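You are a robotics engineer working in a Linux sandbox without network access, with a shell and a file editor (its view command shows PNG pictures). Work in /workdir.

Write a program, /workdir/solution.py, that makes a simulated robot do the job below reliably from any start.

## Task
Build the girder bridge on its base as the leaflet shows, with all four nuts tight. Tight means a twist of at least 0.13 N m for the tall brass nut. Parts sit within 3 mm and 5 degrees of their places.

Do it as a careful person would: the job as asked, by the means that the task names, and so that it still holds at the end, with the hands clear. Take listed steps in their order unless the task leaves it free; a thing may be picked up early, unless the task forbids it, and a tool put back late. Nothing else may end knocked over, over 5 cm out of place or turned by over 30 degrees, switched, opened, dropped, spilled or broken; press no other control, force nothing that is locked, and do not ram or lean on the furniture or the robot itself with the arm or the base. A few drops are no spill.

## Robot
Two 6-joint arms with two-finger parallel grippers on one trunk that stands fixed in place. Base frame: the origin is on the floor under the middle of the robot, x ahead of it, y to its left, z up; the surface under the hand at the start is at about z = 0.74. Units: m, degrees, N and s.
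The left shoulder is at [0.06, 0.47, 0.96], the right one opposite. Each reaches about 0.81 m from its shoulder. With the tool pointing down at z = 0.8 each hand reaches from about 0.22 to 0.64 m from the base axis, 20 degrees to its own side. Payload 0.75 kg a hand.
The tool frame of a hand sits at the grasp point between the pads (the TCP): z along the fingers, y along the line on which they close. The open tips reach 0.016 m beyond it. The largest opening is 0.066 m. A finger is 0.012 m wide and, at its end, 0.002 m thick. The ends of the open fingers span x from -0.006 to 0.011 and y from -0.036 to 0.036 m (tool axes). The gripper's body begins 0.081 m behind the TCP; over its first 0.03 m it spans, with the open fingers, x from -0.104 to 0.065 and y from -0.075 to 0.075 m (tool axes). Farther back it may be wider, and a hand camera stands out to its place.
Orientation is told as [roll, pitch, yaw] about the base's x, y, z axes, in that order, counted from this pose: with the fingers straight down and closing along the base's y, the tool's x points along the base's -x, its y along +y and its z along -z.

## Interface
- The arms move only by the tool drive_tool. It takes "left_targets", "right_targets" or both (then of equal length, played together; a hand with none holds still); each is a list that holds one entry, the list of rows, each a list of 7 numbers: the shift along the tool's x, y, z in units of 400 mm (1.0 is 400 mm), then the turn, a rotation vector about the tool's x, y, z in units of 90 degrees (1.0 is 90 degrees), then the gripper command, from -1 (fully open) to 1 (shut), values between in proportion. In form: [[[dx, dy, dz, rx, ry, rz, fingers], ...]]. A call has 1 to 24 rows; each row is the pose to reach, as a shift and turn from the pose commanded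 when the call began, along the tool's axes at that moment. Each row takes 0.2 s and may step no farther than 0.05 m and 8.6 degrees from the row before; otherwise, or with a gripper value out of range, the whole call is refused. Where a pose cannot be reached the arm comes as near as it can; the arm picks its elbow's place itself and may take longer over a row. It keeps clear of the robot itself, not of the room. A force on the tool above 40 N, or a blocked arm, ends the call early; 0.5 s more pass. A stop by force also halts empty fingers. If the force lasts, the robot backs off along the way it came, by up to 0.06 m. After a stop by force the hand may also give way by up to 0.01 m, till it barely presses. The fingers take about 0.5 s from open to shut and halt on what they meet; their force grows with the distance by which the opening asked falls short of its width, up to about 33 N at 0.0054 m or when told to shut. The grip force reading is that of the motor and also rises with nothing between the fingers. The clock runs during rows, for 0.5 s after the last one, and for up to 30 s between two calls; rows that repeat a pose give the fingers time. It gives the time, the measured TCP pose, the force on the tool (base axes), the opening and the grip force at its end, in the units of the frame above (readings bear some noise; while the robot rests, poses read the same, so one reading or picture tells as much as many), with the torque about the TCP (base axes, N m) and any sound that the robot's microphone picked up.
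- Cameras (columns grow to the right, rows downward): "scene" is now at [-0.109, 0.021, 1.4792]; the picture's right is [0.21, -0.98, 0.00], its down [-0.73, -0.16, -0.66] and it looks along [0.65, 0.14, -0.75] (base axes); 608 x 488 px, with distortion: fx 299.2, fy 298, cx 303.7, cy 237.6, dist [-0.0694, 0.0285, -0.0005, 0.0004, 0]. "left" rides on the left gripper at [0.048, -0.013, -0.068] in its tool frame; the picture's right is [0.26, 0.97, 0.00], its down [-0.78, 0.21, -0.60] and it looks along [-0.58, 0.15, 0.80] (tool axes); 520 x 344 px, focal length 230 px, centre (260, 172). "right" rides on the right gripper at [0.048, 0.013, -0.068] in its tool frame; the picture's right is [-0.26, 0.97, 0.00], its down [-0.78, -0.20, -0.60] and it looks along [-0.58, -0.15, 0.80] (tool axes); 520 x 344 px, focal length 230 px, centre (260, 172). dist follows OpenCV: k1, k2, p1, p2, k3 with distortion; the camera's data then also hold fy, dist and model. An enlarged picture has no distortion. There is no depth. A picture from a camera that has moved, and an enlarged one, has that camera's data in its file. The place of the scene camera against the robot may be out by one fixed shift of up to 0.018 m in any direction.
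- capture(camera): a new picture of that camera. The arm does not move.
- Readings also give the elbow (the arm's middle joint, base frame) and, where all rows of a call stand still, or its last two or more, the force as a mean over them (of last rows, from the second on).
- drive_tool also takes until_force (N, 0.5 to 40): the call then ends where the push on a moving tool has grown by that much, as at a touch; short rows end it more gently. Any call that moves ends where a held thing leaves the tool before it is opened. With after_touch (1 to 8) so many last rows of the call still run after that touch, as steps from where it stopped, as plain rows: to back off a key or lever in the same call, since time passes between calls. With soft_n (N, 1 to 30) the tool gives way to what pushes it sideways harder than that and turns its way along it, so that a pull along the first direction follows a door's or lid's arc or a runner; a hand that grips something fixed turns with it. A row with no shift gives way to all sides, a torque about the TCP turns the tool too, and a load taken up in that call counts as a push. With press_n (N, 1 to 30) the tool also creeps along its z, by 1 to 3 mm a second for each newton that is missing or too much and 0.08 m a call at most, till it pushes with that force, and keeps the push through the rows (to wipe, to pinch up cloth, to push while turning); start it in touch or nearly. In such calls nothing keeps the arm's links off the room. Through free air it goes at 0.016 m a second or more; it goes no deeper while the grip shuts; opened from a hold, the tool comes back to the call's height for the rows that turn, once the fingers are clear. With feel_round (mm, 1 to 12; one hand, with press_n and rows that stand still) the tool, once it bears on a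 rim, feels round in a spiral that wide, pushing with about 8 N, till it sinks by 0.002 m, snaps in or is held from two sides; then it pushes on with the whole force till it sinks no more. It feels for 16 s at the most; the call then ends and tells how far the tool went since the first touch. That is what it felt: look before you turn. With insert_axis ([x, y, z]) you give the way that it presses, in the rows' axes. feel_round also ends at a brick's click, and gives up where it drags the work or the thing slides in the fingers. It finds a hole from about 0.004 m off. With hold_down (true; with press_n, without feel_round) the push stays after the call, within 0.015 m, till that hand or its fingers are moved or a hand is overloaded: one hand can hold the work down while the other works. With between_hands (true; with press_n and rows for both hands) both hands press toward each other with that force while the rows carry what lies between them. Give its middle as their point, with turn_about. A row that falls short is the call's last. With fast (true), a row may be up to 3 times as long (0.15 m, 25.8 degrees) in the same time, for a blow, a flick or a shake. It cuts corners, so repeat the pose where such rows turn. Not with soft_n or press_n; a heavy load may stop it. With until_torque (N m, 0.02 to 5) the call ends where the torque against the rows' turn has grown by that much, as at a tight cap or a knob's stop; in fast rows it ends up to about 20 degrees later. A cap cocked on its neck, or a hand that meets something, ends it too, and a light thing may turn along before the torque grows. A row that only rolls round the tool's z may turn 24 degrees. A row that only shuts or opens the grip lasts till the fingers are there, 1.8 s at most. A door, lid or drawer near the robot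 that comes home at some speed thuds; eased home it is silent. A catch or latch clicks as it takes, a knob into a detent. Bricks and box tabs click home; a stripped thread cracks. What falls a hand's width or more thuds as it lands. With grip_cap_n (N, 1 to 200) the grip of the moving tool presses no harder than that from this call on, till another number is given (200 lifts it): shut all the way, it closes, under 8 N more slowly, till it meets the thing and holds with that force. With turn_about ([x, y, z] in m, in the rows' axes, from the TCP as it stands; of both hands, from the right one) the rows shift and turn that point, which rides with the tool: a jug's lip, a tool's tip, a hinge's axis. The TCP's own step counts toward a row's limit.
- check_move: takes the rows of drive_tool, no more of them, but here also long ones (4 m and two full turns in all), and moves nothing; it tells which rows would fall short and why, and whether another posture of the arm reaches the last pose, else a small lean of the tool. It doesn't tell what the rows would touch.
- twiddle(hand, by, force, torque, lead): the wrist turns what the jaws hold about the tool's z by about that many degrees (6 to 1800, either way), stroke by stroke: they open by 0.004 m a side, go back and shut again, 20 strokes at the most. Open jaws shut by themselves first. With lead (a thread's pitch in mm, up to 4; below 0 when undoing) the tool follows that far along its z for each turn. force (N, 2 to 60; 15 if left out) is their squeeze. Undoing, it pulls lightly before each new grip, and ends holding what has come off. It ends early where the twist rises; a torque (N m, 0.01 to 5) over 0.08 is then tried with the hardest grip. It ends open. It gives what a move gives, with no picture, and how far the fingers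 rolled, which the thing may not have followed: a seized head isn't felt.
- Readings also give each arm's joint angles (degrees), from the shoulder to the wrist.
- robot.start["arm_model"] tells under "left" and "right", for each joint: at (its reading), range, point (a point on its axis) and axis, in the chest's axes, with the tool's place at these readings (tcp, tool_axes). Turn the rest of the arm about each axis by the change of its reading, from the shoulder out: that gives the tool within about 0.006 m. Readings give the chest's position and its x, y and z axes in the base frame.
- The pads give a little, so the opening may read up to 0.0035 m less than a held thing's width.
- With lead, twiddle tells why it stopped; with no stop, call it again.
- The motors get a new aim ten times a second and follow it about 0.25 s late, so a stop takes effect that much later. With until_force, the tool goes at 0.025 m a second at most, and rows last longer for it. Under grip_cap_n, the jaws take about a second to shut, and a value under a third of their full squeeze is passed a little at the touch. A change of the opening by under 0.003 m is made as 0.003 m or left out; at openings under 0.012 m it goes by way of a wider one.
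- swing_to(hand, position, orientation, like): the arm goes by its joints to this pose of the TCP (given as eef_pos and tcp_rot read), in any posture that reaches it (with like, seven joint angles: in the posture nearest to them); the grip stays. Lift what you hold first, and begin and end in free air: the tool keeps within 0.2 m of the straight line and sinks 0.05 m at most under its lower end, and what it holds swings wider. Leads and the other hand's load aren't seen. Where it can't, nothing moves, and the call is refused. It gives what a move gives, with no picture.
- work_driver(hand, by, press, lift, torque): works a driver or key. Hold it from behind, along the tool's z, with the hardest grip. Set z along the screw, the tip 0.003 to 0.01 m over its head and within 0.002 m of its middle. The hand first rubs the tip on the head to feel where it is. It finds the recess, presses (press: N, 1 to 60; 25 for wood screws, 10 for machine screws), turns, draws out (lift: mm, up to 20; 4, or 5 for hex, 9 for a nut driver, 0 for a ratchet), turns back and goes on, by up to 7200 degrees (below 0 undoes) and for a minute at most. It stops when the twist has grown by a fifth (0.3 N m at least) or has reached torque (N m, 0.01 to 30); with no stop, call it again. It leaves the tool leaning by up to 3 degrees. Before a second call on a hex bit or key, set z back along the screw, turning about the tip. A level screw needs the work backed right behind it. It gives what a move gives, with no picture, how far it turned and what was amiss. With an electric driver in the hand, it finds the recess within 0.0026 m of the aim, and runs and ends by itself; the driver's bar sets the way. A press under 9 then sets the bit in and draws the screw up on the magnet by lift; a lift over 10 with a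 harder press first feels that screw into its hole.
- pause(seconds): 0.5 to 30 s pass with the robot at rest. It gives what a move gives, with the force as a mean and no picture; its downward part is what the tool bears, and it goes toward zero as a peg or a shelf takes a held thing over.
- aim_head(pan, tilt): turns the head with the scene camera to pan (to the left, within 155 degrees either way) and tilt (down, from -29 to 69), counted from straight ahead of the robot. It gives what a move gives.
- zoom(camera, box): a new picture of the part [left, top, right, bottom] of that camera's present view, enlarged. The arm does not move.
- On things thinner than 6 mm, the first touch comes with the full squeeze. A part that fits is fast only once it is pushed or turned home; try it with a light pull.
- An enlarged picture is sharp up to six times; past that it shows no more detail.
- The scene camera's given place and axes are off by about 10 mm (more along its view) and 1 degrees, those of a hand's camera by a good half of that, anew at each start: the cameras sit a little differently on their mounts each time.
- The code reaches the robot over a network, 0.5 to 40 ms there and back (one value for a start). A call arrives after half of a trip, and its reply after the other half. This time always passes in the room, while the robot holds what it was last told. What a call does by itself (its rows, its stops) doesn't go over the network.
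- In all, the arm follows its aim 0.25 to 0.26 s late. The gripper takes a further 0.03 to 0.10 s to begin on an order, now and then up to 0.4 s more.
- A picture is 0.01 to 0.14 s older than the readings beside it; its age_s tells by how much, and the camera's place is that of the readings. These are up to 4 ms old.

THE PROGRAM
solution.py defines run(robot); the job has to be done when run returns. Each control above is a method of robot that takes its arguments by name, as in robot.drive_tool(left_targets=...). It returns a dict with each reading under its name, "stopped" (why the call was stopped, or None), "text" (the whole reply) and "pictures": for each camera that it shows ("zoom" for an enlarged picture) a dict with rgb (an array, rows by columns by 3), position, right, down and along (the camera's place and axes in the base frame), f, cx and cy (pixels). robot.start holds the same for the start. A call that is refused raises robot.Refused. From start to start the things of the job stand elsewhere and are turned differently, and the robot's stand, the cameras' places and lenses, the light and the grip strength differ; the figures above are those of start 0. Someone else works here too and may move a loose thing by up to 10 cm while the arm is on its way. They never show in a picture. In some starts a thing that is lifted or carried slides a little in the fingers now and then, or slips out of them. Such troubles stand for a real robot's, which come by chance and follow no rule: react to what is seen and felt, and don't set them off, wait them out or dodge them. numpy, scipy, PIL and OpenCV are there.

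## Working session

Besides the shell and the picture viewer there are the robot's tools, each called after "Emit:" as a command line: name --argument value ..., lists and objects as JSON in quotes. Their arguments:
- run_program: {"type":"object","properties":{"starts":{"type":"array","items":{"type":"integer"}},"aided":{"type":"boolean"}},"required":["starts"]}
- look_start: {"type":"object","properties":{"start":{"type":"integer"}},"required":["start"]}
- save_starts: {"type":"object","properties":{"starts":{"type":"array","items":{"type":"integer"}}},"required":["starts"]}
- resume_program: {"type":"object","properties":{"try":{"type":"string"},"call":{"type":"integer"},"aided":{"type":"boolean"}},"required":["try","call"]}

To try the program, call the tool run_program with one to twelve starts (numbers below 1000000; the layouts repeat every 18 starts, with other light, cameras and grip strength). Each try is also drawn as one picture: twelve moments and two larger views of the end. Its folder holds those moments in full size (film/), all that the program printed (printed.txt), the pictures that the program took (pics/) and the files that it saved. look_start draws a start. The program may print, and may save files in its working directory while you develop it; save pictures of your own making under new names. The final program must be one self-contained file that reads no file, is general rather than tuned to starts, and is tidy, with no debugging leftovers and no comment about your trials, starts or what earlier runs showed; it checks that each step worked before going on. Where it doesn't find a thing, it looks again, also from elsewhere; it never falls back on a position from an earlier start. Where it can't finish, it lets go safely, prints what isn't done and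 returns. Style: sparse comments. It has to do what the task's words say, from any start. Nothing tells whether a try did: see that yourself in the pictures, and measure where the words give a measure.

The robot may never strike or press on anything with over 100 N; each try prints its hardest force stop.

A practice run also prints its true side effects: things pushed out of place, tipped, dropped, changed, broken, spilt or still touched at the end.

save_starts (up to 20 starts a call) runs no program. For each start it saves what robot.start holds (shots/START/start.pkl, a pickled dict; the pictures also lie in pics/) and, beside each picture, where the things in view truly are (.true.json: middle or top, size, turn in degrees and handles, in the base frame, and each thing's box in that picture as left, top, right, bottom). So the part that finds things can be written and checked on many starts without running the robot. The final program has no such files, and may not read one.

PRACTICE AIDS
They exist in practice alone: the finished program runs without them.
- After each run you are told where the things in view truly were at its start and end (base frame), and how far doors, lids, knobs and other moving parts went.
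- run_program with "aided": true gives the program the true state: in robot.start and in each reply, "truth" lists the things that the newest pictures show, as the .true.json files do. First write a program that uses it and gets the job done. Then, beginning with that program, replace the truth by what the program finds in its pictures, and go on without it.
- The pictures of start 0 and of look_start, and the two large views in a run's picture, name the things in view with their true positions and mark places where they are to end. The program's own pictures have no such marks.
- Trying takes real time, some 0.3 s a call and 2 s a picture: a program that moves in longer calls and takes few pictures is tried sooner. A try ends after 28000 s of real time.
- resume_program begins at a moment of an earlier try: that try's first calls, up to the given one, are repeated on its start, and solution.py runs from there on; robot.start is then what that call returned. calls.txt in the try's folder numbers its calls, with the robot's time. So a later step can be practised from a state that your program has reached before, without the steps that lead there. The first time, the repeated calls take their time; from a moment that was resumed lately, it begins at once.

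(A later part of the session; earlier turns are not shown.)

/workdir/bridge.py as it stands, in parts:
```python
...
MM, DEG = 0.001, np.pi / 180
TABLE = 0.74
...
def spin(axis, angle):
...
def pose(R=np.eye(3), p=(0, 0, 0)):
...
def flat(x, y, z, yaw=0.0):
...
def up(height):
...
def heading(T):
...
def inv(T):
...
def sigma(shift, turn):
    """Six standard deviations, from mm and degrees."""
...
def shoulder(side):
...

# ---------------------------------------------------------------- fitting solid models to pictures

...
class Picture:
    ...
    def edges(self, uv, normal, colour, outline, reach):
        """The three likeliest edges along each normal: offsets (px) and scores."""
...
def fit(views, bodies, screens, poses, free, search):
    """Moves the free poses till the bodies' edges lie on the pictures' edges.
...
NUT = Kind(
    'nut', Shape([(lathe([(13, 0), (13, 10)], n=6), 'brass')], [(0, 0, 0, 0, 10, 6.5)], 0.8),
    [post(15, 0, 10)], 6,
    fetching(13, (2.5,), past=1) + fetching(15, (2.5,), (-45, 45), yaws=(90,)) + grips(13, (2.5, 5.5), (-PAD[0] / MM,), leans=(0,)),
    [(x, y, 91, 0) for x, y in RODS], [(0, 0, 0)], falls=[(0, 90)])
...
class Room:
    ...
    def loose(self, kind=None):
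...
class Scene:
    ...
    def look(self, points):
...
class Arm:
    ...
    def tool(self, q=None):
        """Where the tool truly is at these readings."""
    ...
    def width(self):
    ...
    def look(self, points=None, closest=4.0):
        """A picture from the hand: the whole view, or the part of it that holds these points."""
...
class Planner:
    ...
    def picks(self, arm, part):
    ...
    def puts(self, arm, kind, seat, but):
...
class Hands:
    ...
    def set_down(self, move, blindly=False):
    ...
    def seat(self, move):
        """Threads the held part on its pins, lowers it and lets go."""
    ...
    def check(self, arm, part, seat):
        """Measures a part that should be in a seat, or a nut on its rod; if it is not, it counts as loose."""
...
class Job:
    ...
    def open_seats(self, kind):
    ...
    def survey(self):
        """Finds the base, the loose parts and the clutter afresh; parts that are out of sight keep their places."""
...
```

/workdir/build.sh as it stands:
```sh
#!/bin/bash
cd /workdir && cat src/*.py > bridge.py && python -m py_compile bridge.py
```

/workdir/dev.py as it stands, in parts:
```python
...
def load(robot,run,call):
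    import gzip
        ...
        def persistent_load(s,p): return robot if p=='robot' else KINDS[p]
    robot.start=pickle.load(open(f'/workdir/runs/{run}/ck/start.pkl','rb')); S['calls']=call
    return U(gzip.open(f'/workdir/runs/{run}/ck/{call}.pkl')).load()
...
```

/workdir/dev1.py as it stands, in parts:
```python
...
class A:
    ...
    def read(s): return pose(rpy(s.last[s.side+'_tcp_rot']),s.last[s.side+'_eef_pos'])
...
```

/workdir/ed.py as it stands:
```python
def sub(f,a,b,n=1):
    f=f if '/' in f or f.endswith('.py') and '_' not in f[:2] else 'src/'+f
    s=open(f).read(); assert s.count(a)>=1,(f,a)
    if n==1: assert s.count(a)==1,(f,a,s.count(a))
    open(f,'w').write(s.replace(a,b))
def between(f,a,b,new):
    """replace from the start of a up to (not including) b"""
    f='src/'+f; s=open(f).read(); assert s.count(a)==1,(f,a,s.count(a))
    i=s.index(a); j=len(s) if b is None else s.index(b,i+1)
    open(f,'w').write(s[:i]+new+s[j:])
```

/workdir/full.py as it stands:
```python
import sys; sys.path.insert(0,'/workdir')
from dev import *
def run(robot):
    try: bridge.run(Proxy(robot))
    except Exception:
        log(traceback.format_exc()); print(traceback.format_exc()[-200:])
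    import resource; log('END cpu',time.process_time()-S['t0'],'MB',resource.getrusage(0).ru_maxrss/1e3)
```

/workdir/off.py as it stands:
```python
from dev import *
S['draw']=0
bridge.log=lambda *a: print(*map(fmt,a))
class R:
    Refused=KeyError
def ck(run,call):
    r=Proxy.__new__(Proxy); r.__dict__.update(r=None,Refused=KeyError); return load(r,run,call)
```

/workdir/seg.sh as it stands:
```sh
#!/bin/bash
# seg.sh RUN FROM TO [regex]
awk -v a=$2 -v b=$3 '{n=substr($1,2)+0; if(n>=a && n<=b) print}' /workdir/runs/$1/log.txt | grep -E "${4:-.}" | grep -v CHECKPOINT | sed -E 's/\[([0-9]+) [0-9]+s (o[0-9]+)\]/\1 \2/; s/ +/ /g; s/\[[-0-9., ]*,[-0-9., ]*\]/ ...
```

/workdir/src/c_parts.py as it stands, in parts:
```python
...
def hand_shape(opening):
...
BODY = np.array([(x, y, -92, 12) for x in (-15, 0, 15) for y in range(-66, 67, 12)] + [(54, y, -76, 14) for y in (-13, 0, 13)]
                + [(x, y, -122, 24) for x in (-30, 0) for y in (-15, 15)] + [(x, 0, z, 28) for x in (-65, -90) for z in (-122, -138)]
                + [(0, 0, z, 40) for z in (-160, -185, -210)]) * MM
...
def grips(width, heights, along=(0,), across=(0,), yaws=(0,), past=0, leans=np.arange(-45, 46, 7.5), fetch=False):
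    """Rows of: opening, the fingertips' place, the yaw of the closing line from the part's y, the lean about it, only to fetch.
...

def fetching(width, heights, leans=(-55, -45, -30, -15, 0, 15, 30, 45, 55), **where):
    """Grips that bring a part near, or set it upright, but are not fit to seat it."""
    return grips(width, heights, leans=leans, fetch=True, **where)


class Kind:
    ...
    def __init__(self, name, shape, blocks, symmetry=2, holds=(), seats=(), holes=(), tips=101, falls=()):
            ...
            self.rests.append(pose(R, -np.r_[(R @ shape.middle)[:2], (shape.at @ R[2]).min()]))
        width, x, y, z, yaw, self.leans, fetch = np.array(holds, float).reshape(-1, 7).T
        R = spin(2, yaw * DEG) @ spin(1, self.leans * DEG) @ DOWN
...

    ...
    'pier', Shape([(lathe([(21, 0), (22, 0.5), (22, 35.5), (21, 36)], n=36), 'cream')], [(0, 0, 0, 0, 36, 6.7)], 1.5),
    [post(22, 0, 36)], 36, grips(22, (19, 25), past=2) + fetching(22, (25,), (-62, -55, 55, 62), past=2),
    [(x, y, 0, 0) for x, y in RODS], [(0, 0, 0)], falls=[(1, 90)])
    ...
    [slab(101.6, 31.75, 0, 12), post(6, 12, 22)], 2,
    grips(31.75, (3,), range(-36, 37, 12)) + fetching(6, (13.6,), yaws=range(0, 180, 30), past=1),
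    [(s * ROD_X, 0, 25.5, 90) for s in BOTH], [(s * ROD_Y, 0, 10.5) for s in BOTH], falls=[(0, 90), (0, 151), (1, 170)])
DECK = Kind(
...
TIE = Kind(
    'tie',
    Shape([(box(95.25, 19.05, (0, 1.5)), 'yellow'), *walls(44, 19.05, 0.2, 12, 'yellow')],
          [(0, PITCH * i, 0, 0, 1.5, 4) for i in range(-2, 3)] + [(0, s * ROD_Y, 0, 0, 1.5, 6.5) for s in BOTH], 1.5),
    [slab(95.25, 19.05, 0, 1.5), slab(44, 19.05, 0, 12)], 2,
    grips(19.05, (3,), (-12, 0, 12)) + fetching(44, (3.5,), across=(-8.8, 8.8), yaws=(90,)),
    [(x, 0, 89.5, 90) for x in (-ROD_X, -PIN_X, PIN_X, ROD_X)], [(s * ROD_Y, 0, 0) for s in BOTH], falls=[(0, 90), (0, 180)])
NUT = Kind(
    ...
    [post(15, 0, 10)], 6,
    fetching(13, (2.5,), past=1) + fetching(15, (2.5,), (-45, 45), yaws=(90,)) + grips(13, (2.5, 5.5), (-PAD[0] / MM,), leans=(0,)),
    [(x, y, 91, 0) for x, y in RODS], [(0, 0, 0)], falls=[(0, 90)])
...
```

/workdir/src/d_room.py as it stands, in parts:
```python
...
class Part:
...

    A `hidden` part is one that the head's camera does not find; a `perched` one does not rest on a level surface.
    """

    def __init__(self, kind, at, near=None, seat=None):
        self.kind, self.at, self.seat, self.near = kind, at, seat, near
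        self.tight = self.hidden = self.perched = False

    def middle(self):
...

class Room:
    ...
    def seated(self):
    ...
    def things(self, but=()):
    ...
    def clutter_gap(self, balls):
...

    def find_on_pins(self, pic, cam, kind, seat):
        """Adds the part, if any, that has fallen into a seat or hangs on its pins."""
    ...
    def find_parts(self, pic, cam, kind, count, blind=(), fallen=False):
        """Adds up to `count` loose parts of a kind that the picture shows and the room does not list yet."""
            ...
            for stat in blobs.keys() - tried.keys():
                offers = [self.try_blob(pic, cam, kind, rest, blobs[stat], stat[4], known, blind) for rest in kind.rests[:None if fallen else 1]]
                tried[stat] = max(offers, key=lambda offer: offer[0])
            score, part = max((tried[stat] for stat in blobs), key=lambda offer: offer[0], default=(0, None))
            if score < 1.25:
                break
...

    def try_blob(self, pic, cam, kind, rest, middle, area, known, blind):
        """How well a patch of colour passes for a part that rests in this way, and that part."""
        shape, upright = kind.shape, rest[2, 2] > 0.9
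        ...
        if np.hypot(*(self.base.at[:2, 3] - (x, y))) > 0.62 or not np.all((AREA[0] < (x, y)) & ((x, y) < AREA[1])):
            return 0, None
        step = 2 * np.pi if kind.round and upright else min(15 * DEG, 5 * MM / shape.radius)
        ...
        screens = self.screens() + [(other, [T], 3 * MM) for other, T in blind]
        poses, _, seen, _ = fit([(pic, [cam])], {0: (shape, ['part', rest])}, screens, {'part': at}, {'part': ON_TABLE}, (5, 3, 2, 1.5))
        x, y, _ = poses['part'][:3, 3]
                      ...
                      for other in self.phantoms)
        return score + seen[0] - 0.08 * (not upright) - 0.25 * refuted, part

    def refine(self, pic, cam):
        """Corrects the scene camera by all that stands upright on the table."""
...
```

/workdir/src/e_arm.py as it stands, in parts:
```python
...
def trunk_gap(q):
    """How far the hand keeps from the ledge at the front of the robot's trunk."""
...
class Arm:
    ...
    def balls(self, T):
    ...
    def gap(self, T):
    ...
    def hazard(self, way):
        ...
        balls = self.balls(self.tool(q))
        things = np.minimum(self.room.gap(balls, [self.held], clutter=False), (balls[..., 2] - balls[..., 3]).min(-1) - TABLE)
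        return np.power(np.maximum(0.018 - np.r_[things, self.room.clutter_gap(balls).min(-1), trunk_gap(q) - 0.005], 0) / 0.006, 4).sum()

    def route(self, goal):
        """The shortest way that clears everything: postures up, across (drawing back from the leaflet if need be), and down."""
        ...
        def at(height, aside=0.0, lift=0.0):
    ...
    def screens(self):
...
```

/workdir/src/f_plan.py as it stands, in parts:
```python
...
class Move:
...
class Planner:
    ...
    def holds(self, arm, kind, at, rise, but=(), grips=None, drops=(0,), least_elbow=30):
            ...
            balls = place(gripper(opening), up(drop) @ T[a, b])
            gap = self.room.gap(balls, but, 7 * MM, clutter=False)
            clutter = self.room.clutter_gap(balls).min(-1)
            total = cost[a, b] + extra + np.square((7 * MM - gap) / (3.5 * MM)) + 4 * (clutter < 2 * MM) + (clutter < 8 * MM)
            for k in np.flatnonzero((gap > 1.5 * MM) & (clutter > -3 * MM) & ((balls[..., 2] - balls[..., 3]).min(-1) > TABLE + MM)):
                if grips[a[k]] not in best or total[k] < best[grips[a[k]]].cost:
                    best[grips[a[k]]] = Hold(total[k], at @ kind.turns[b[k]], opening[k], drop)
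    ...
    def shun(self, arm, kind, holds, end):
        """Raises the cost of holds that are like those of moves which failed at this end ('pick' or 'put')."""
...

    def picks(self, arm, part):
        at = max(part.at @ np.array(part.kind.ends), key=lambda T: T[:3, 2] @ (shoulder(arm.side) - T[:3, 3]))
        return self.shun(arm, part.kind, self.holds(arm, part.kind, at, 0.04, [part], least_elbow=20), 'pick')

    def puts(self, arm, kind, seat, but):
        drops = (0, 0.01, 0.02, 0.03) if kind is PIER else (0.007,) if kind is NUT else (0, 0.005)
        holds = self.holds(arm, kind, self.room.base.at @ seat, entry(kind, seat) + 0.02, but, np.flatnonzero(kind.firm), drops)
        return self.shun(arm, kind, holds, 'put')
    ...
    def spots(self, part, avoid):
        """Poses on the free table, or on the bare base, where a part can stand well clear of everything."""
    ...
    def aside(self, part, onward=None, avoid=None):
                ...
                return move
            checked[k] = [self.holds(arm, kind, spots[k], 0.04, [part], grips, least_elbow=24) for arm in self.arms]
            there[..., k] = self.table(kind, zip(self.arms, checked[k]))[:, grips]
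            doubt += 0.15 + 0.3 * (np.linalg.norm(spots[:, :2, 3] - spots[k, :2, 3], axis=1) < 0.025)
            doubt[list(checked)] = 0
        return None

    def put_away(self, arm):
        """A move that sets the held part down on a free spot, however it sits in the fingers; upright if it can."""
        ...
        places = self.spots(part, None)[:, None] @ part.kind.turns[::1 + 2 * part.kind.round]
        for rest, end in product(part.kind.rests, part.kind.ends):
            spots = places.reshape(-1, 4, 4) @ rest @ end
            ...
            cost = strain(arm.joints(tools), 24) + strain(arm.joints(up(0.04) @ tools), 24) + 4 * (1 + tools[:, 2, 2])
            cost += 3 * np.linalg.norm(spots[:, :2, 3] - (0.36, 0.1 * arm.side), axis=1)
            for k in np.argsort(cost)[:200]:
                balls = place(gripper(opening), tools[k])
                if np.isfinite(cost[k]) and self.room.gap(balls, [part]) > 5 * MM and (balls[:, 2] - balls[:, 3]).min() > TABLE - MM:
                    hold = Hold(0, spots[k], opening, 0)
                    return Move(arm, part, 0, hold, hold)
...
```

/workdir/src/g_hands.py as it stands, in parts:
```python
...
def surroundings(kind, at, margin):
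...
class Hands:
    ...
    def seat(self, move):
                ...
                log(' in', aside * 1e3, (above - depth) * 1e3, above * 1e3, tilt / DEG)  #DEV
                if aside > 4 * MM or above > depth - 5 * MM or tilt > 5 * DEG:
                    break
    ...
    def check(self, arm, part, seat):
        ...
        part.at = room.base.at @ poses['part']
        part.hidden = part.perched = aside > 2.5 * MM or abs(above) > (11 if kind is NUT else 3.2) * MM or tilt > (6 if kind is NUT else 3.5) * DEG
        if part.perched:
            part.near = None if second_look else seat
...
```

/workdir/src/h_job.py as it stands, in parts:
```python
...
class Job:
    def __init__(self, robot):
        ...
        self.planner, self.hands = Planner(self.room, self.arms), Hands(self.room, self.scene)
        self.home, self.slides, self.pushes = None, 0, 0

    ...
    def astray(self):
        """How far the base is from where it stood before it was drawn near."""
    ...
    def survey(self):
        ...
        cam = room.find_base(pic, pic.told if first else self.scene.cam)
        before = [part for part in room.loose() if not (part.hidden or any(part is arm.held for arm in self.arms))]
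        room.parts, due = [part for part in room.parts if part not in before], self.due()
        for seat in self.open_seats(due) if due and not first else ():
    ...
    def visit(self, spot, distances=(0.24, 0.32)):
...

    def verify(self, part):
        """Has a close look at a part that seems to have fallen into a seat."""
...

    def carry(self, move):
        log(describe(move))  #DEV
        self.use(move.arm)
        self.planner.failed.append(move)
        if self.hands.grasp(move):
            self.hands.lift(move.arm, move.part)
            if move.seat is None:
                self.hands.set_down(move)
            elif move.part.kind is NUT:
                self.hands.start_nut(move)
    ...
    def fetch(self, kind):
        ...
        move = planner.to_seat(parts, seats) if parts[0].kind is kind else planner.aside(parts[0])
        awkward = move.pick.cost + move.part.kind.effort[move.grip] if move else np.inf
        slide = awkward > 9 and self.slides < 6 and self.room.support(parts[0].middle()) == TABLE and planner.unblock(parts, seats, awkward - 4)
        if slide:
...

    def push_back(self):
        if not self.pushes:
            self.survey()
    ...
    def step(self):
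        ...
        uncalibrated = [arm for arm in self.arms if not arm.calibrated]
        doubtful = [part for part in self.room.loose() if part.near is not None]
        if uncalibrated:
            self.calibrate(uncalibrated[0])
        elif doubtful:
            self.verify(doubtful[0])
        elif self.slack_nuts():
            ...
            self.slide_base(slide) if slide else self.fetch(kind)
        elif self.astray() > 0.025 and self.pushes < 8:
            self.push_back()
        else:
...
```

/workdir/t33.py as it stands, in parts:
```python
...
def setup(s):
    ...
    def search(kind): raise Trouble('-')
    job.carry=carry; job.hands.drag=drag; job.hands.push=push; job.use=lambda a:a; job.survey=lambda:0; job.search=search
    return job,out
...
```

View /workdir/v/a.png

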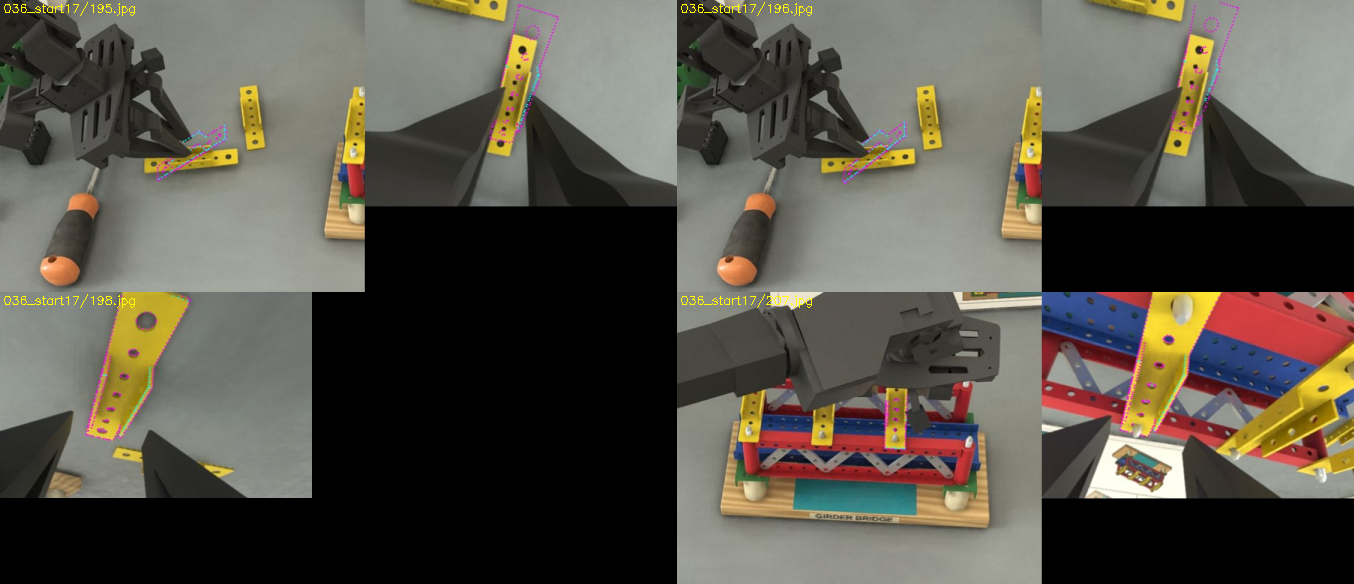

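```bash
cd /workdir && cat t27.py | head -20; cat > t37.py <<'E'
from off import *
for run,c in (('036_start9',909),('036_start16',1090)):
    j=ck(run,c); pl=j.planner; room=j.room; part,=room.loose(NUT); seats=j.open_seats(NUT)
    print(part.at[:3,3]*1e3,heading(part.at)/DEG,room.base.at[:2,3]*1e3)
    for a in j.arms:
        print(a.name,{(int(NUT.leans[g]),int(NUT.widths[g]*1e3)):round(h.cost,1) for g,h in pl.picks(a,part).items()},{g:round(h.cost,1) for g,h in pl.puts(a,NUT,seats[0],[part]).items()})
        for d in range(0,60,10):
            part.at=part.at@flat(0,0,0,10*DEG); print('   ',{(int(NUT.leans[g]),int(NUT.widths[g]*1e3)):round(float(h.cost),1) for g,h in pl.picks(a,part).items()}) if a.name=='right' else 0
E
python t37.py
```

```text
from off import *
import glob
def pano(run,first):
    fs=sorted(glob.glob(f'runs/{run}/pics/*zoom*.json'))[:first]
    tiles=[]
    for f in fs:
        d=json.load(open(f)); d['rgb']=cv2.imread(f[:-4]+'png')[...,::-1]; tiles.append(d)
    return Picture(stitch(tiles))
if __name__=='__main__':
    pic=pano('034_start2',8); print(pic.size); cv2.imwrite('v/a.png',cv2.resize(np.uint8(pic.rgb.clip(0,255))[...,::-1],None,fx=.7,fy=.7,interpolation=cv2.INTER_AREA))
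[611.5 -41.  746.5] 156.85135574695454 [ 356.8 -128.6]
left {} {}
right {} {np.int64(11): np.float64(1.2)}
    {}
    {}
    {}
    {}
    {}
    {}
[550.6  43.6 747.1] -14.006552558439337 [400.5  50.5]
left {} {np.int64(11): np.float64(1.3)}
right {} {}
    {}
    {}
    {}
    {}
    {}
    {}
```

```bash
cd /workdir && ./seg.sh 036_start16 820 967 'MOVE|locate|found|width|set down' | cut -c1-110 | head -24; python mont.py v/a.png 3 0.7 runs/036_start16/o/{392,357}.jpg runs/036_start10/o/311.jpg
```

```text
833 o295 MOVE nut r lean 45 pad [0. 0. 6.7] c 11.8=0.4+0.5 drop 0 [ 628. -164.5]->[325. 120. 740.] 
836 o298 locate nut 0.88 [ 0. -0.7 0.3 0. 0. 25. ]
836 o298 MOVE nut r lean 45 pad [0. 0. 6.7] c 11.8=0.4+0.5 drop 0 [ 628. -165.2]->[325. 120. 740.] 
841 o301 locate nut 0.98 [-0.7 0.2 0.3 0. 0. -0. ]
843 o302 locate nut 1.00 [ 0.2 0. 0.2 0. -0. -0.1]
845 o303 locate nut 1.00 [-0.1 0.1 -0.2 0. -0. 0. ]
847 o304 locate nut 1.00 [-0.1 -0.2 -0.1 0. 0. -0. ]
849 o304 width 13.90 15.00 30.00
875 o307 set down 0.67 [ 2. 0.2 -0.3 -0.3 -0.2 0.1]
878 o310 locate nut 1.00 [ 0.1 -1.1 0.5 -0. 0. -0.6]
878 o310 MOVE nut l lean -45 pad [0. 0. 6.7] c 8.6=0.3+0.5 drop 0 [678. 143.6]->[565. 200. 740.] 
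882 o313 locate nut 0.96 [ 0. -0.7 0.1 0. -0. 27.5]
882 o313 MOVE nut l lean -45 pad [0.7 0. 6.7] c 8.6=0.2+0.5 drop 0 [678.1 142.9]->[565. 200. 740.] 
885 o316 locate nut 0.96 [-0.2 -0. 0.1 0. -0. 0.1]
887 o317 locate nut 0.97 [ 0.2 0.3 0.1 -0. -0. -0. ]
889 o318 locate nut 0.99 [ 0. -0.1 -0.1 -0. 0. 0.1]
891 o318 width 12.10 13.00 30.20
899 o320 set down 0.98 [-2.7 -2.8 0.6 -0.9 0.4 0.1]
902 o323 locate nut 1.00 [ 0.2 -0.6 0.2 -0. -0. 0.3]
902 o323 MOVE nut l lean 0 pad [-2.5 0. 2.5] c 0.9=0.0+0.9 drop 7 [562.7 202.4]->[378.3 156.8 846.6] SEAT
905 o326 locate nut 0.92 [-0.2 0.1 -0. 0. 0. -0.3]
907 o327 locate nut 0.97 [ 0.1 -0. 0.1 0. 0. 0. ]
910 o327 width 12.20 13.00 30.10
951 o354 MOVE nut r lean 45 pad [0. 0. 6.7] c 10.5=0.3+0.5 drop 0 [553.5 23.5]->[325. 120. 740.] 
```

View /workdir/v/a.png

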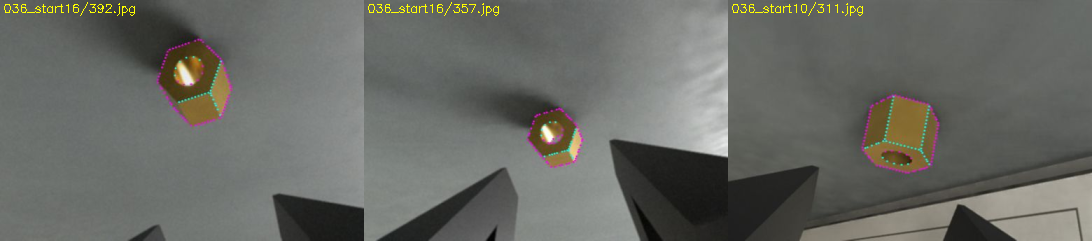

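```bash
cd /workdir && cat > e1.py <<'E'
from ed import *
# A, B: survey
sub('d_room.py',"""                offers = [self.try_blob(pic, cam, kind, rest, blobs[stat], stat[4], known, blind) for rest in kind.rests[:None if fallen else 1]]
                tried[stat] = max(offers, key=lambda offer: offer[0])
""","""                offers = [self.try_blob(pic, cam, kind, rest, blobs[stat], stat[4], known, blind) for rest in kind.rests[:None if fallen else 1]]
                log('  offers', kind.name, [(round(float(o[0]), 2), float(o[2])) for o in offers]) if fallen and max(o[0] for o in offers) > 1 else 0  #DEV
                tried[stat] = max(offers, key=lambda offer: offer[0] + offer[2] / max(1, *(merit for _, _, merit in offers)))[:2]
""")
s=open('src/d_room.py').read(); i=s.index('    def try_blob'); j=s.index('    def refine')
s=s[:i]+s[i:j].replace('return 0, None','return 0, None, 0').replace("poses, _, seen, _ = fit(","poses, _, seen, merit = fit(").replace("0.08 * (not upright) - 0.25 * refuted, part","0.15 * (not upright) - 0.3 * refuted, part, merit").replace('in this way, and that part.','in this way; that part; and its count of edges.')+s[j:]
open('src/d_room.py','w').write(s)
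sub('d_room.py',"    def find_on_pins(",'''    def unmoved(self, pic, cam, part):
        """Whether the picture shows a loose part where it is thought to be."""
        poses, _, seen, _ = fit([(pic, [cam])], {0: (part.kind.shape, ['shift', part.at])}, self.screens([part]),
                                {'shift': np.eye(4)}, {'shift': sigma((3, 3, 0.7), 0.001)}, (5, 3, 2, 1.5))
        log('  unmoved', part.kind.name, seen[0], poses['shift'][:3, 3] * 1e3) if seen[0] < 0.85 else 0  #DEV
        return seen[0] > 0.78 and np.linalg.norm(poses['shift'][:3, 3]) < 5 * MM

    def find_on_pins(''')
sub('h_job.py',"""        before = [part for part in room.loose() if not (part.hidden or any(part is arm.held for arm in self.arms))]
""","""        before = [part for part in room.loose() if not (part.hidden or any(part is arm.held for arm in self.arms) or room.unmoved(pic, cam, part))]
""")
# C: margins
sub('f_plan.py',"""            gap = self.room.gap(balls, but, 7 * MM, clutter=False)
            clutter = self.room.clutter_gap(balls).min(-1)
            total = cost[a, b] + extra + np.square((7 * MM - gap) / (3.5 * MM)) + 4 * (clutter < 2 * MM) + (clutter < 8 * MM)
            for k in np.flatnonzero((gap > 1.5 * MM) & (clutter > -3 * MM) & ((balls[..., 2] - balls[..., 3]).min(-1) > TABLE + MM)):
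""","""            fingers = self.room.gap(balls[:, :-len(BODY)], but, 7 * MM, clutter=False) / MM
            body = self.room.gap(balls[:, -len(BODY):], but, 20 * MM, clutter=False) / MM
            clutter = self.room.clutter_gap(balls).min(-1) / MM
            total = cost[a, b] + extra + np.square((7 - fingers) / 3.5) + ((20 - body) / 8) ** 3 + 4 * (clutter < 2) + (clutter < 8)
            for k in np.flatnonzero((fingers > 1.5) & (body > 4) & (clutter > -3) & ((balls[..., 2] - balls[..., 3]).min(-1) > TABLE + MM)):
""")
between('e_arm.py',"        things = np.minimum(self.room.gap(balls, [self.held], clutter=False)","    def route(",'''        things = np.minimum(self.room.gap(balls, [self.held], 0.04, clutter=False), (balls[..., 2] - balls[..., 3]).min(-1) - TABLE)
        gaps = np.r_[things, self.room.clutter_gap(balls).min(-1), trunk_gap(q) - 0.005]
        return np.power(np.maximum(0.018 - gaps, 0) / 0.006, 4).sum() + np.square((0.04 - things[2:-2]) / 0.015).sum()

''')
# E: no relay to the same place
sub('f_plan.py',"""            checked[k] = [self.holds(arm, kind, spots[k], 0.04, [part], grips, least_elbow=24) for arm in self.arms]
""","""            checked[k] = [self.holds(arm, kind, spots[k], 0.04, [part], grips, least_elbow=24) for arm in self.arms]
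            for (arm, holds), end in product(zip(self.arms, checked[k]), ('pick', 'put')):
                self.shun(arm, kind, holds, end)
""")
# rescue
between('f_plan.py',"    def picks(","    def puts(",'''    def picks(self, arm, part):
        """The holds for taking a part; one that lies, and is alike at both ends, may be stood on either."""
        ways = part.at @ np.array(part.kind.ends)
        found = [item for at in ways[ways[:, 2, 2] > ways[:, 2, 2].max() - 0.5] for item in self.holds(arm, part.kind, at, 0.04, [part], least_elbow=20).items()]
        return self.shun(arm, part.kind, dict(sorted(found, key=lambda item: -item[1].cost)), 'pick')

''')
sub('f_plan.py',"    def put_away(",'''    def rescue(self, part):
        """A move that just takes up a fallen part, by the grip that comes nearest to setting it upright."""
        moves = [Move(arm, part, grip, pick, pick) for arm in self.arms for grip, pick in self.picks(arm, part).items()]
        return min(moves, key=lambda move: move.cost, default=None)

    def put_away(''')
sub('f_plan.py',"""            cost += 3 * np.linalg.norm(spots[:, :2, 3] - (0.36, 0.1 * arm.side), axis=1)
""","""            toward = (shoulder(arm.side) - spots[:, :3, 3])[:, :2]
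            cost += 6 * np.linalg.norm(spots[:, :2, 3] - (0.42, 0.2 * arm.side), axis=1) - 4 * (toward * spots[:, :2, 2]).sum(1)
""")
sub('f_plan.py',"""                if np.isfinite(cost[k]) and self.room.gap(balls, [part]) > 5 * MM and (balls[:, 2] - balls[:, 3]).min() > TABLE - MM:
""","""                clear = self.room.gap(balls, [part]) > 5 * MM and self.room.gap(balls[-len(BODY):], [part]) > 12 * MM
                if np.isfinite(cost[k]) and clear and (balls[:, 2] - balls[:, 3]).min() > TABLE - MM:
""")
sub('c_parts.py',"""def fetching(width, heights, leans=(-55, -45, -30, -15, 0, 15, 30, 45, 55), **where):
    \"\"\"Grips that bring a part near, or set it upright, but are not fit to seat it.\"\"\"
    return grips(width, heights, leans=leans, fetch=True, **where)
""","""def fetching(width, heights, leans=(-55, -45, -30, -15, 0, 15, 30, 45, 55), fetch=1.0, **where):
    \"\"\"Grips that bring a part near, or set it upright, but are not fit to seat it.\"\"\"
    return grips(width, heights, leans=leans, fetch=fetch, **where)
""")
sub('c_parts.py',"fetching(22, (25,), (-62, -55, 55, 62), past=2),","fetching(22, (25,), (-62, -55, 55, 62), past=2) + fetching(22, (12,), (-90, 90), past=4),")
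sub('c_parts.py',"+ fetching(44, (3.5,), across=(-8.8, 8.8), yaws=(90,)),","+ fetching(44, (3.5,), across=(-8.8, 8.8), yaws=(90,))\n    + fetching(19.05, (9,), (180,)),")
sub('c_parts.py',"fetching(13, (2.5,), past=1) + fetching(15, (2.5,), (-45, 45), yaws=(90,)) + grips(","fetching(13, (2.5,), past=1) + fetching(15, (2.5,), (-55, -45, 45, 55), 2, yaws=(90,))\n    + fetching(15, (-1,), (-90, 90), yaws=(90,), past=3) + grips(")
sub('h_job.py',"""            if move.seat is None:
                self.hands.set_down(move)
""","""            if move.seat is None:
                self.hands.set_down(self.planner.put_away(move.arm) if move.put is move.pick else move)
""")
sub('h_job.py',"""        awkward = move.pick.cost + move.part.kind.effort[move.grip] if move else np.inf
""","""        fallen = [part for part in parts if part.at[2, 2] < 0.9]
        if fallen and not move:
            move = planner.rescue(fallen[0])
        awkward = move.pick.cost + min(move.part.kind.effort[move.grip], 7) if move else np.inf
""")
# D: audit
sub('h_job.py',"""        elif self.astray() > 0.025 and self.pushes < 8:
""","""        elif not self.audited:
            self.audit()
        elif self.astray() > 0.025 and self.pushes < 8:
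""")
sub('h_job.py',"""    def push_back(self):
""","""    def audit(self):
        \"\"\"Has a last look at the two ties that no nut holds down.\"\"\"
        for part in self.room.seated():
            if part.kind is TIE and abs(part.seat[0, 3]) < 0.05:
                self.verify(part, part.seat)
        self.audited = True

    def push_back(self):
""")
between('h_job.py',"    def verify(","    def carry(",'''    def verify(self, part, seat):
        """Has a close look at a part that seems to be in a seat."""
        arm = self.visit(part.middle(), (0.16, 0.22, 0.3))
        if arm:
            self.hands.check(arm, part, seat)
        part.near = None

''')
sub('h_job.py',"self.verify(doubtful[0])","self.verify(doubtful[0], doubtful[0].near)")
sub('h_job.py',"self.home, self.slides, self.pushes = None, 0, 0","self.home, self.slides, self.pushes, self.audited = None, 0, 0, False")
sub('h_job.py',"""        self.planner.failed.append(move)
""","""        self.planner.failed.append(move)
        self.audited = False
""")
E
python e1.py && ./build.sh; ls runs/036_start17/pics | sed -n '1,4p'; ls runs/036_start17/pics | wc -l;  ls runs/036_start17/pics | tail -2
```

```text
000_left.json
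000_left.png
000_right.json
000_right.png
748
787_zoom.json
787_zoom.png
```

```bash
cd /workdir && cat > e1.py <<'E'
from ed import *
sub('c_parts.py',"fetching(19.05, (9,), (180,))","fetching(19.05, (-0.8,), (-125, 125))")
sub('c_parts.py',"fetching(6, (13.6,), yaws=range(0, 180, 30), past=1),","fetching(6, (13.6,), yaws=range(0, 180, 30), past=1)\n    + fetching(31.75, (2,), (-125, 125)),")
sub('c_parts.py',"""        width, x, y, z, yaw, self.leans, fetch""","""        edge = pose(p=shape.low * (1, 0, 0))
        self.tipped = [edge @ pose(spin(1, -70 * DEG)) @ inv(edge)] * (symmetry == 2)  # let go like this, it comes down upright
        width, x, y, z, yaw, self.leans, fetch""")
sub('f_plan.py',"product(part.kind.rests, part.kind.ends):","product(part.kind.rests[:1] + part.kind.tipped + part.kind.rests[1:], part.kind.ends):")
E
python e1.py && ./build.sh; cat > t38.py <<'E'
from off import *
import glob
class Replay:
    """gives the saved zooms of a run from a call on"""
    Refused=KeyError
    def __init__(s,run,call):
        calls=sorted(int(f[:-4]) for f in os.listdir(f'runs/{run}/p')); js=[f for f in sorted(glob.glob(f'runs/{run}/pics/*.json'),key=lambda f:int(os.path.basename(f).split('_')[0])) if '/000_' not in f]
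        assert len(calls)==len(js),(len(calls),len(js))
        s.q=[(f'runs/{run}/p/{c}.png',j) for c,j in zip(calls,js) if c>call]; s.start=pickle.load(open(f'runs/{run}/ck/start.pkl','rb'))
    def zoom(s,**k):
        p,j=s.q.pop(0); return {'pictures':{'zoom':dict(json.load(open(j)),rgb=cv2.imread(p)[...,::-1])}}
def resurvey(run,call,keep=True):
    j=ck(run,call); j.scene.robot=Replay(run,call)
    for a in j.arms: a.parked=True
    if not keep: j.room.unmoved=lambda *a:False
    j.survey(); return j
if __name__=='__main__':
  for run,call in (('036_start17',619),('036_start10',759),('036_start1',87),('036_start9',288),('036_start16',1090)):
    for keep in (True,False):
        out=[]; bridge.log=lambda *a: out.append(' '.join(map(fmt,a)))
        j=resurvey(run,call,keep); print(run,keep,[(p.kind.name,round(p.at[2,2],1)) for p in j.room.loose() if p.at[2,2]<.9],[o for o in out if ('unmoved' in o or 'found' in o) and keep])
        if not keep: print('   ',' '.join(o[9:].replace(' ','').replace('.0)',')') for o in out if 'offers' in o and ('nut' in o or 'tie' in o and '17' in run)))
E
python t38.py
```

```text
036_start17 True [('tie', np.float64(-1.0))] [' found tie 1.88 [486.7 275.3 740. ] 1.00']
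036_start17 False [] []
    tie[(1.88,124),(1.66,88.5),(0.96,27.5)] tie[(1.78,81),(1.2,36),(1.73,85)] tie[(1.78,81),(1.2,36),(1.73,85)] nut[(1.82,22.5),(1.71,15.5)] nut[(1.79,18),(1.52,11.5)] nut[(1.88,25),(1.52,7.5)] nut[(1.82,18),(1.58,15.5)] nut[(1.07,9),(0.83,6.5)] nut[(1.82,22.5),(1.71,15.5)] nut[(1.82,18),(1.58,15.5)] nut[(1.79,18),(1.52,11.5)] nut[(1.07,9),(0.83,6.5)] nut[(1.82,22.5),(1.71,15.5)] nut[(1.79,18),(1.52,11.5)] nut[(1.07,9),(0.83,6.5)] nut[(1.07,9),(0.83,6.5)] nut[(1.79,18),(1.52,11.5)]
036_start10 True [] [' found nut 1.91 [ 670.5 -210.4  740. ] 1.00']
036_start10 False [] []
    nut[(1.91,20.5),(1.63,15)] nut[(1.83,18),(1.8,14)] nut[(1.9,25.5),(1.66,16)] nut[(1.13,10.5),(0.96,9.5)] nut[(1.83,21),(1.7,15.5)] nut[(1.04,4.5),(0.0,0)] nut[(1.83,18),(1.8,14)] nut[(1.9,25.5),(1.66,16)] nut[(1.13,10.5),(0.96,9.5)] nut[(1.83,21),(1.7,15.5)] nut[(1.04,4.5),(0.0,0)] nut[(1.83,18),(1.8,14)] nut[(1.13,10.5),(0.96,9.5)] nut[(1.83,21),(1.7,15.5)] nut[(1.04,4.5),(0.0,0)] nut[(1.13,10.5),(0.96,9.5)] nut[(1.83,21),(1.7,15.5)] nut[(1.04,4.5),(0.0,0)]
036_start1 True [('pier', np.float64(0.0))] [' found pier 1.82 [570.5 183.1 751. ] 0.00']
036_start1 False [('pier', np.float64(0.0))] []
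    nut[(1.89,23),(1.57,13)] nut[(1.86,22),(1.69,13)] nut[(1.9,18.5),(1.71,11.5)] nut[(1.89,18.5),(1.64,12.5)] nut[(1.89,23),(1.57,13)] nut[(1.89,18.5),(1.64,12.5)] nut[(1.86,22),(1.69,13)] nut[(1.89,18.5),(1.64,12.5)] nut[(1.86,22),(1.69,13)] nut[(1.86,22),(1.69,13)]
036_start9 True [] ['  unmoved tie 0.85 [ 0.1 -0.  -0.1]', '  unmoved tie 0.82 [ 0.1 -0.  -0.1]', ' found girder 1.95 [518.5 118.5 740. ] 1.00']
036_start9 False [] []
    nut[(1.84,21),(1.6,12)] nut[(1.89,24),(1.64,11)] nut[(1.62,19),(1.59,12)] nut[(1.9,20),(1.61,14)] nut[(1.62,19),(1.59,12)] nut[(1.84,21),(1.6,12)] nut[(1.89,24),(1.64,11)] nut[(1.62,19),(1.59,12)] nut[(1.84,21),(1.6,12)] nut[(1.62,19),(1.59,12)]
036_start16 True [('nut', np.float64(0.0))] ['  unmoved nut 0.75 [-0.3  0.5 -0. ]', ' found nut 1.61 [549.8  45.3 746.5] 0.00']
036_start16 False [('nut', np.float64(0.0))] []
    nut[(1.1,11.5),(0.8,8)] nut[(1.09,3.5),(1.61,15)]
```

```bash
cd /workdir && cat > e1.py <<'E'
from ed import *
between('d_room.py',"                offers = [self.try_blob(","            score, part = max((tried","""                tried[stat] = self.best_rest([self.try_blob(pic, cam, kind, rest, blobs[stat], stat[4], known, blind)
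                                              for rest in kind.rests[:None if fallen else 1]])
""")
sub('d_room.py',"    def try_blob(",'''    @staticmethod
    def best_rest(offers):
        scores, parts, merits = zip(*offers)
        total = np.add(scores, np.divide(merits, max(1, *merits)))
        k = total.argmax()
        if parts[k]:
            parts[k].vague = (total > total[k] - 0.35).sum() > 1
        return scores[k], parts[k]

    def try_blob(''')
sub('d_room.py',"0.15 * (not upright)","0.12 * (1 - rest[2, 2])")
sub('d_room.py',"self.tight = self.hidden = self.perched = False","self.tight = self.hidden = self.perched = self.vague = False")
sub('d_room.py',"does not rest on a level surface.\n","does not rest on a level surface;\n    a `vague` one might as well lie another way up.\n")
sub('h_job.py',"    def carry(",'''    def examine(self, part):
        """Has a close look at which way up a part lies."""
        arm, part.vague = self.visit(part.middle(), (0.16, 0.22, 0.3)), False
        if arm:
            pic = arm.look(surroundings(part.kind, part.at, 0.025))
            self.room.parts.remove(part)
            if not self.room.find_parts(pic, pic.cam, part.kind, 1, [(hand_shape(arm.width()), arm.tool())], True):
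                self.room.parts.append(part)
            self.room.parts[-1].vague = False

    def carry(''')
sub('h_job.py',"""        doubtful = [part for part in self.room.loose() if part.near is not None]
""","""        doubtful = next((part for part in self.room.loose() if part.vague or part.near is not None), None)
""")
sub('h_job.py',"self.verify(doubtful[0], doubtful[0].near)","self.examine(doubtful) if doubtful.vague else self.verify(doubtful, doubtful.near)")
sub('g_hands.py',"if aside > 4 * MM or above > depth - 5 * MM","if aside > 5.5 * MM or above > depth - 5 * MM")
sub('g_hands.py',"""        part.hidden = part.perched = aside > 2.5 * MM or abs(above) > (11 if kind is NUT else 3.2) * MM or tilt > (6 if kind is NUT else 3.5) * DEG
""","""        limits = (2.5 * MM, 11 * MM, 6 * DEG) if kind is NUT else (4 * MM, 3.2 * MM, 3.5 * DEG)
        part.hidden = part.perched = np.any(np.greater((aside, above, tilt), limits)) or above < -5 * MM
""")
sub('t33.py',"job.search=search","job.search=search; job.audit=lambda:setattr(job,'audited',True)")
E
python e1.py && ./build.sh; for s in 9 10 11 12 13 14 15 16 17 1; do echo -n "$s $(date -r runs/036_start$s/ck/start.pkl +%H:%M) $(date -r runs/036_start$s/log.txt +%H:%M); "; done; echo; (REAL=036 python t33.py 9 10 11 12 13 & REAL=036 python t33.py 14 15 16 17 1; wait; REAL=034 python t33.py 2 3 4 5 & REAL=034 python t33.py 6 7 8; wait)
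```

```text
9 06:10 07:05; 10 06:10 07:10; 11 06:09 07:03; 12 06:09 07:03; 13 06:08 06:54; 14 06:08 07:22; 15 06:09 06:56; 16 06:09 07:00; 17 06:10 06:39; 1 06:09 07:07; 
14 [568  41] pil-8 pil-22 pil-45 pi~l0 pir-45 gil-8 gi~l30 gir30 del30 tr~l0 DRAGd(-180,-20) trl0 trl-8 til0 til0 til8 til45 nur0 nur0 nu~r-15 nul0(8) nu~r-15 nul0(8) PUSH(70,5) PUSH(70,5) PUSH(35,2) 26s
9 [514 -71] pil-15 pil-30 pi~l-15 pir0 pi~l-22 pir-8 gil22 gi~l15 gir-38 der-15 tr~l-30 DRAGd(-160,-60) trr0 trl38 til-8 til45 ti~l0 tir0 ti~l0 tir0 nur0 nur0 nu~r-45 nur0 nu~r-45 nur0 PUSH(70,1) PUSH(70,1) PUSH(-1,50) 26s
10 [574  79] pil0 pil-15 pil-30 pil-45(7) gil-15 gil45(11) del30 tr~l-8 DRAGd(-140,-50) trl0 trl-15 til0 til0 til15 til45 nur0 nur0 nu~r-45 nul0 nu~l-45 nul0 PUSH(70,-1) PUSH(70,-1) PUSH(0,50) 13s
15 [ 523 -233] pir-38 pil-45 pi~l0 pir0 pi~l0 pir0 gir-15 gi~l-45 gir-15 der0 DRAGd(-60,-20) trr0 trr0 tir0 ti~l-22 tir0 ti~l0 tir0 ti~l0 tir0 nur0 nur0 nu~r-30 nur0 nu~r15 nur0 PUSH(70,1) 21s
11 [525   5] pil0 pil-15 pir-30 de~l0 DRAGp(-50,0) pir-38 gil-8 gi~l8 gir-8 del-15 DRAGd(-40,-10) trl-8 trl-22 til0 til0 til22 ti~l0 tir-8 nur0 nu~r-15 nur0 nu~r-15 nul0 nu~l-30 nul0 PUSH(70,-1) 30s
16 [568  32] pil-8 pil-30 pir-30 pi~l22 pir-38 gil-15 gi~l-45 gir-45(10) del38(6) tr~l0 tr~l-8 DRAGd(-170,20) trl0 trl-8 til0 til0 til0 til15 nur0 nu~r-30 nur0 nu~r-30 nu~l-30 nul0 nu~l-45 nul0 PUSH(69,-14) PUSH(70,-6) PUSH(35,1) 26s
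12 [570 -75] pil-22 pir-38 pil38 pi~l0 pir0 gil-30 gi~l15 gir-8 der-15 DRAGd(-100,80) trr-8 trr-22 til0 til-8 til-30 ti~l-45 tir-38(6) nur0 nur0 nu~r-15 nul0 nu~r-15 nul0 PUSH(70,1) PUSH(1,-70) PUSH(35,0) 16s
17 [552 -68] pil-15 pil-38 pi~l0 pir-15 pi~l0 pir-15 gil-22 gi~l0 gir22 der-22 DRAGd(-100,60) trr-8 trr22 til0 til-8 til30 tir-30(5) nur0 nur0 nu~r0 nul0 nu~r-30 nul0 PUSH(70,0) PUSH(0,-70) PUSH(35,0) 16s
13 [518  40] pil0 pil-15 pil-38 DRAGp(0,30) pil-45 gil-15 gil-45 del-15 DRAGd(-90,-40) trl-8 trl15 til0 til0 til15 til45 nur0 nur0 nu~r0 nul0 nu~r30 nul0 PUSH(70,-2) 14s
1 [ 543 -134] pil-22 pil-38 pi~l-15 pir0 pi~l-15 pir-8 gil-45 gi~l-15 gir-15 der-15 tr~r-8 DRAGd(-140,40) trr0 trr-8 til0 til38 ti~l0 tir-8 ti~l8 tir-8 nur0 nur0 nur0 nu~r-15 nul0 PUSH(48,14) PUSH(12,-69) PUSH(70,5) 19s
6 [521  85] pil0 pil-8 pil-22 pil45(7) gil8 gil38 del-15 DRAGd(-100,100) trl0 trl15 til0 til0 til8 til0 nu~r0 nul0 nu~r-15 nul0 nu~r0 nul0 nu~r0(7) nul0 PUSH(-1,-70) PUSH(70,-1) PUSH(35,-0) PUSH(-0,-35) 14s
7 [561 -76] pir0 pil-22 pir-45 pil45 gi~l-15 gir-15 gi~l-30 gil-38 der22 ti~l-8 tr~l-38 DRAGd(-150,30) trr0 trl-30 til0 til22 ti~l-8 tir-30 ti~l22 tir-30 nur0 nur0 nu~r-30 nul0 nu~r-45 nul0 PUSH(68,15) PUSH(70,7) PUSH(-0,-50) 26s
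2 [530  -9] pil0 pil-15 pil-45 pi~l0 pir-30 gil-15 gi~l8 gir-15 de~l0 del30 tr~r0 nu~r30 DRAGd(-80,-10) trr-8 trr-30 til0 til-8 til38 ti~l30 tir0 nur0 nur0 nu~r-15 nul0 nu~r-15 nul0 PUSH(70,4) 63s
8 [532 -22] pil-8 pil-30 pil-45 DRAGp(0,-45) pi~l-38 pir-15 gil-22 gi~l30 gir-15 der-22 tr~l0 DRAGd(-130,30) trr0 trl-22 til0 til-8 til38 ti~l0 tir-22 nur0 nur0(6) nu~r-30 nul0 nu~r-30 nul0 PUSH(70,-1) PUSH(50,-0) 23s
3 [ 514 -296] pir-15 pir-15 pir-45 pi~l-38 pir0 gir22 gi~l-30 gir-15 der8 DRAGd(-30,0) trr0 trr0 tir0 tir0 tir-8 ti~l0 tir0 nur0 nur0 nur0 nu~r-30 nur0 PUSH(35,1) 13s
4 [513 -80] pil-15 pil-38 pi~l-22 pir0 pi~l0 pir-15 gir-15 gil30 der-15 DRAGd(-100,50) trr0 trr15 til0 til15 ti~l8 tir-8 ti~l8 tir-8 nur0(6) nu~r-30 nur0 nu~r-15 nul0 nu~r30(13) nul0 PUSH(68,17) PUSH(10,-69) 15s
5 [546 -23] pil-8 pir-22 pil-30 nu~r15 DRAGp(0,-30) pir-45(9) gil-22 gi~l0 gir22 der-15 DRAGd(-90,50) trr-8 trl-22 til0 til-8 til30 ti~l-15 tir15 nur0 nur0 nu~r0 nul0 nu~r0(7) nul0 PUSH(70,-0) PUSH(20,-0) 20s
```

```bash
cd /workdir
cp full.py solution.py; cp -r src src_038
```

```text
(no output)
```

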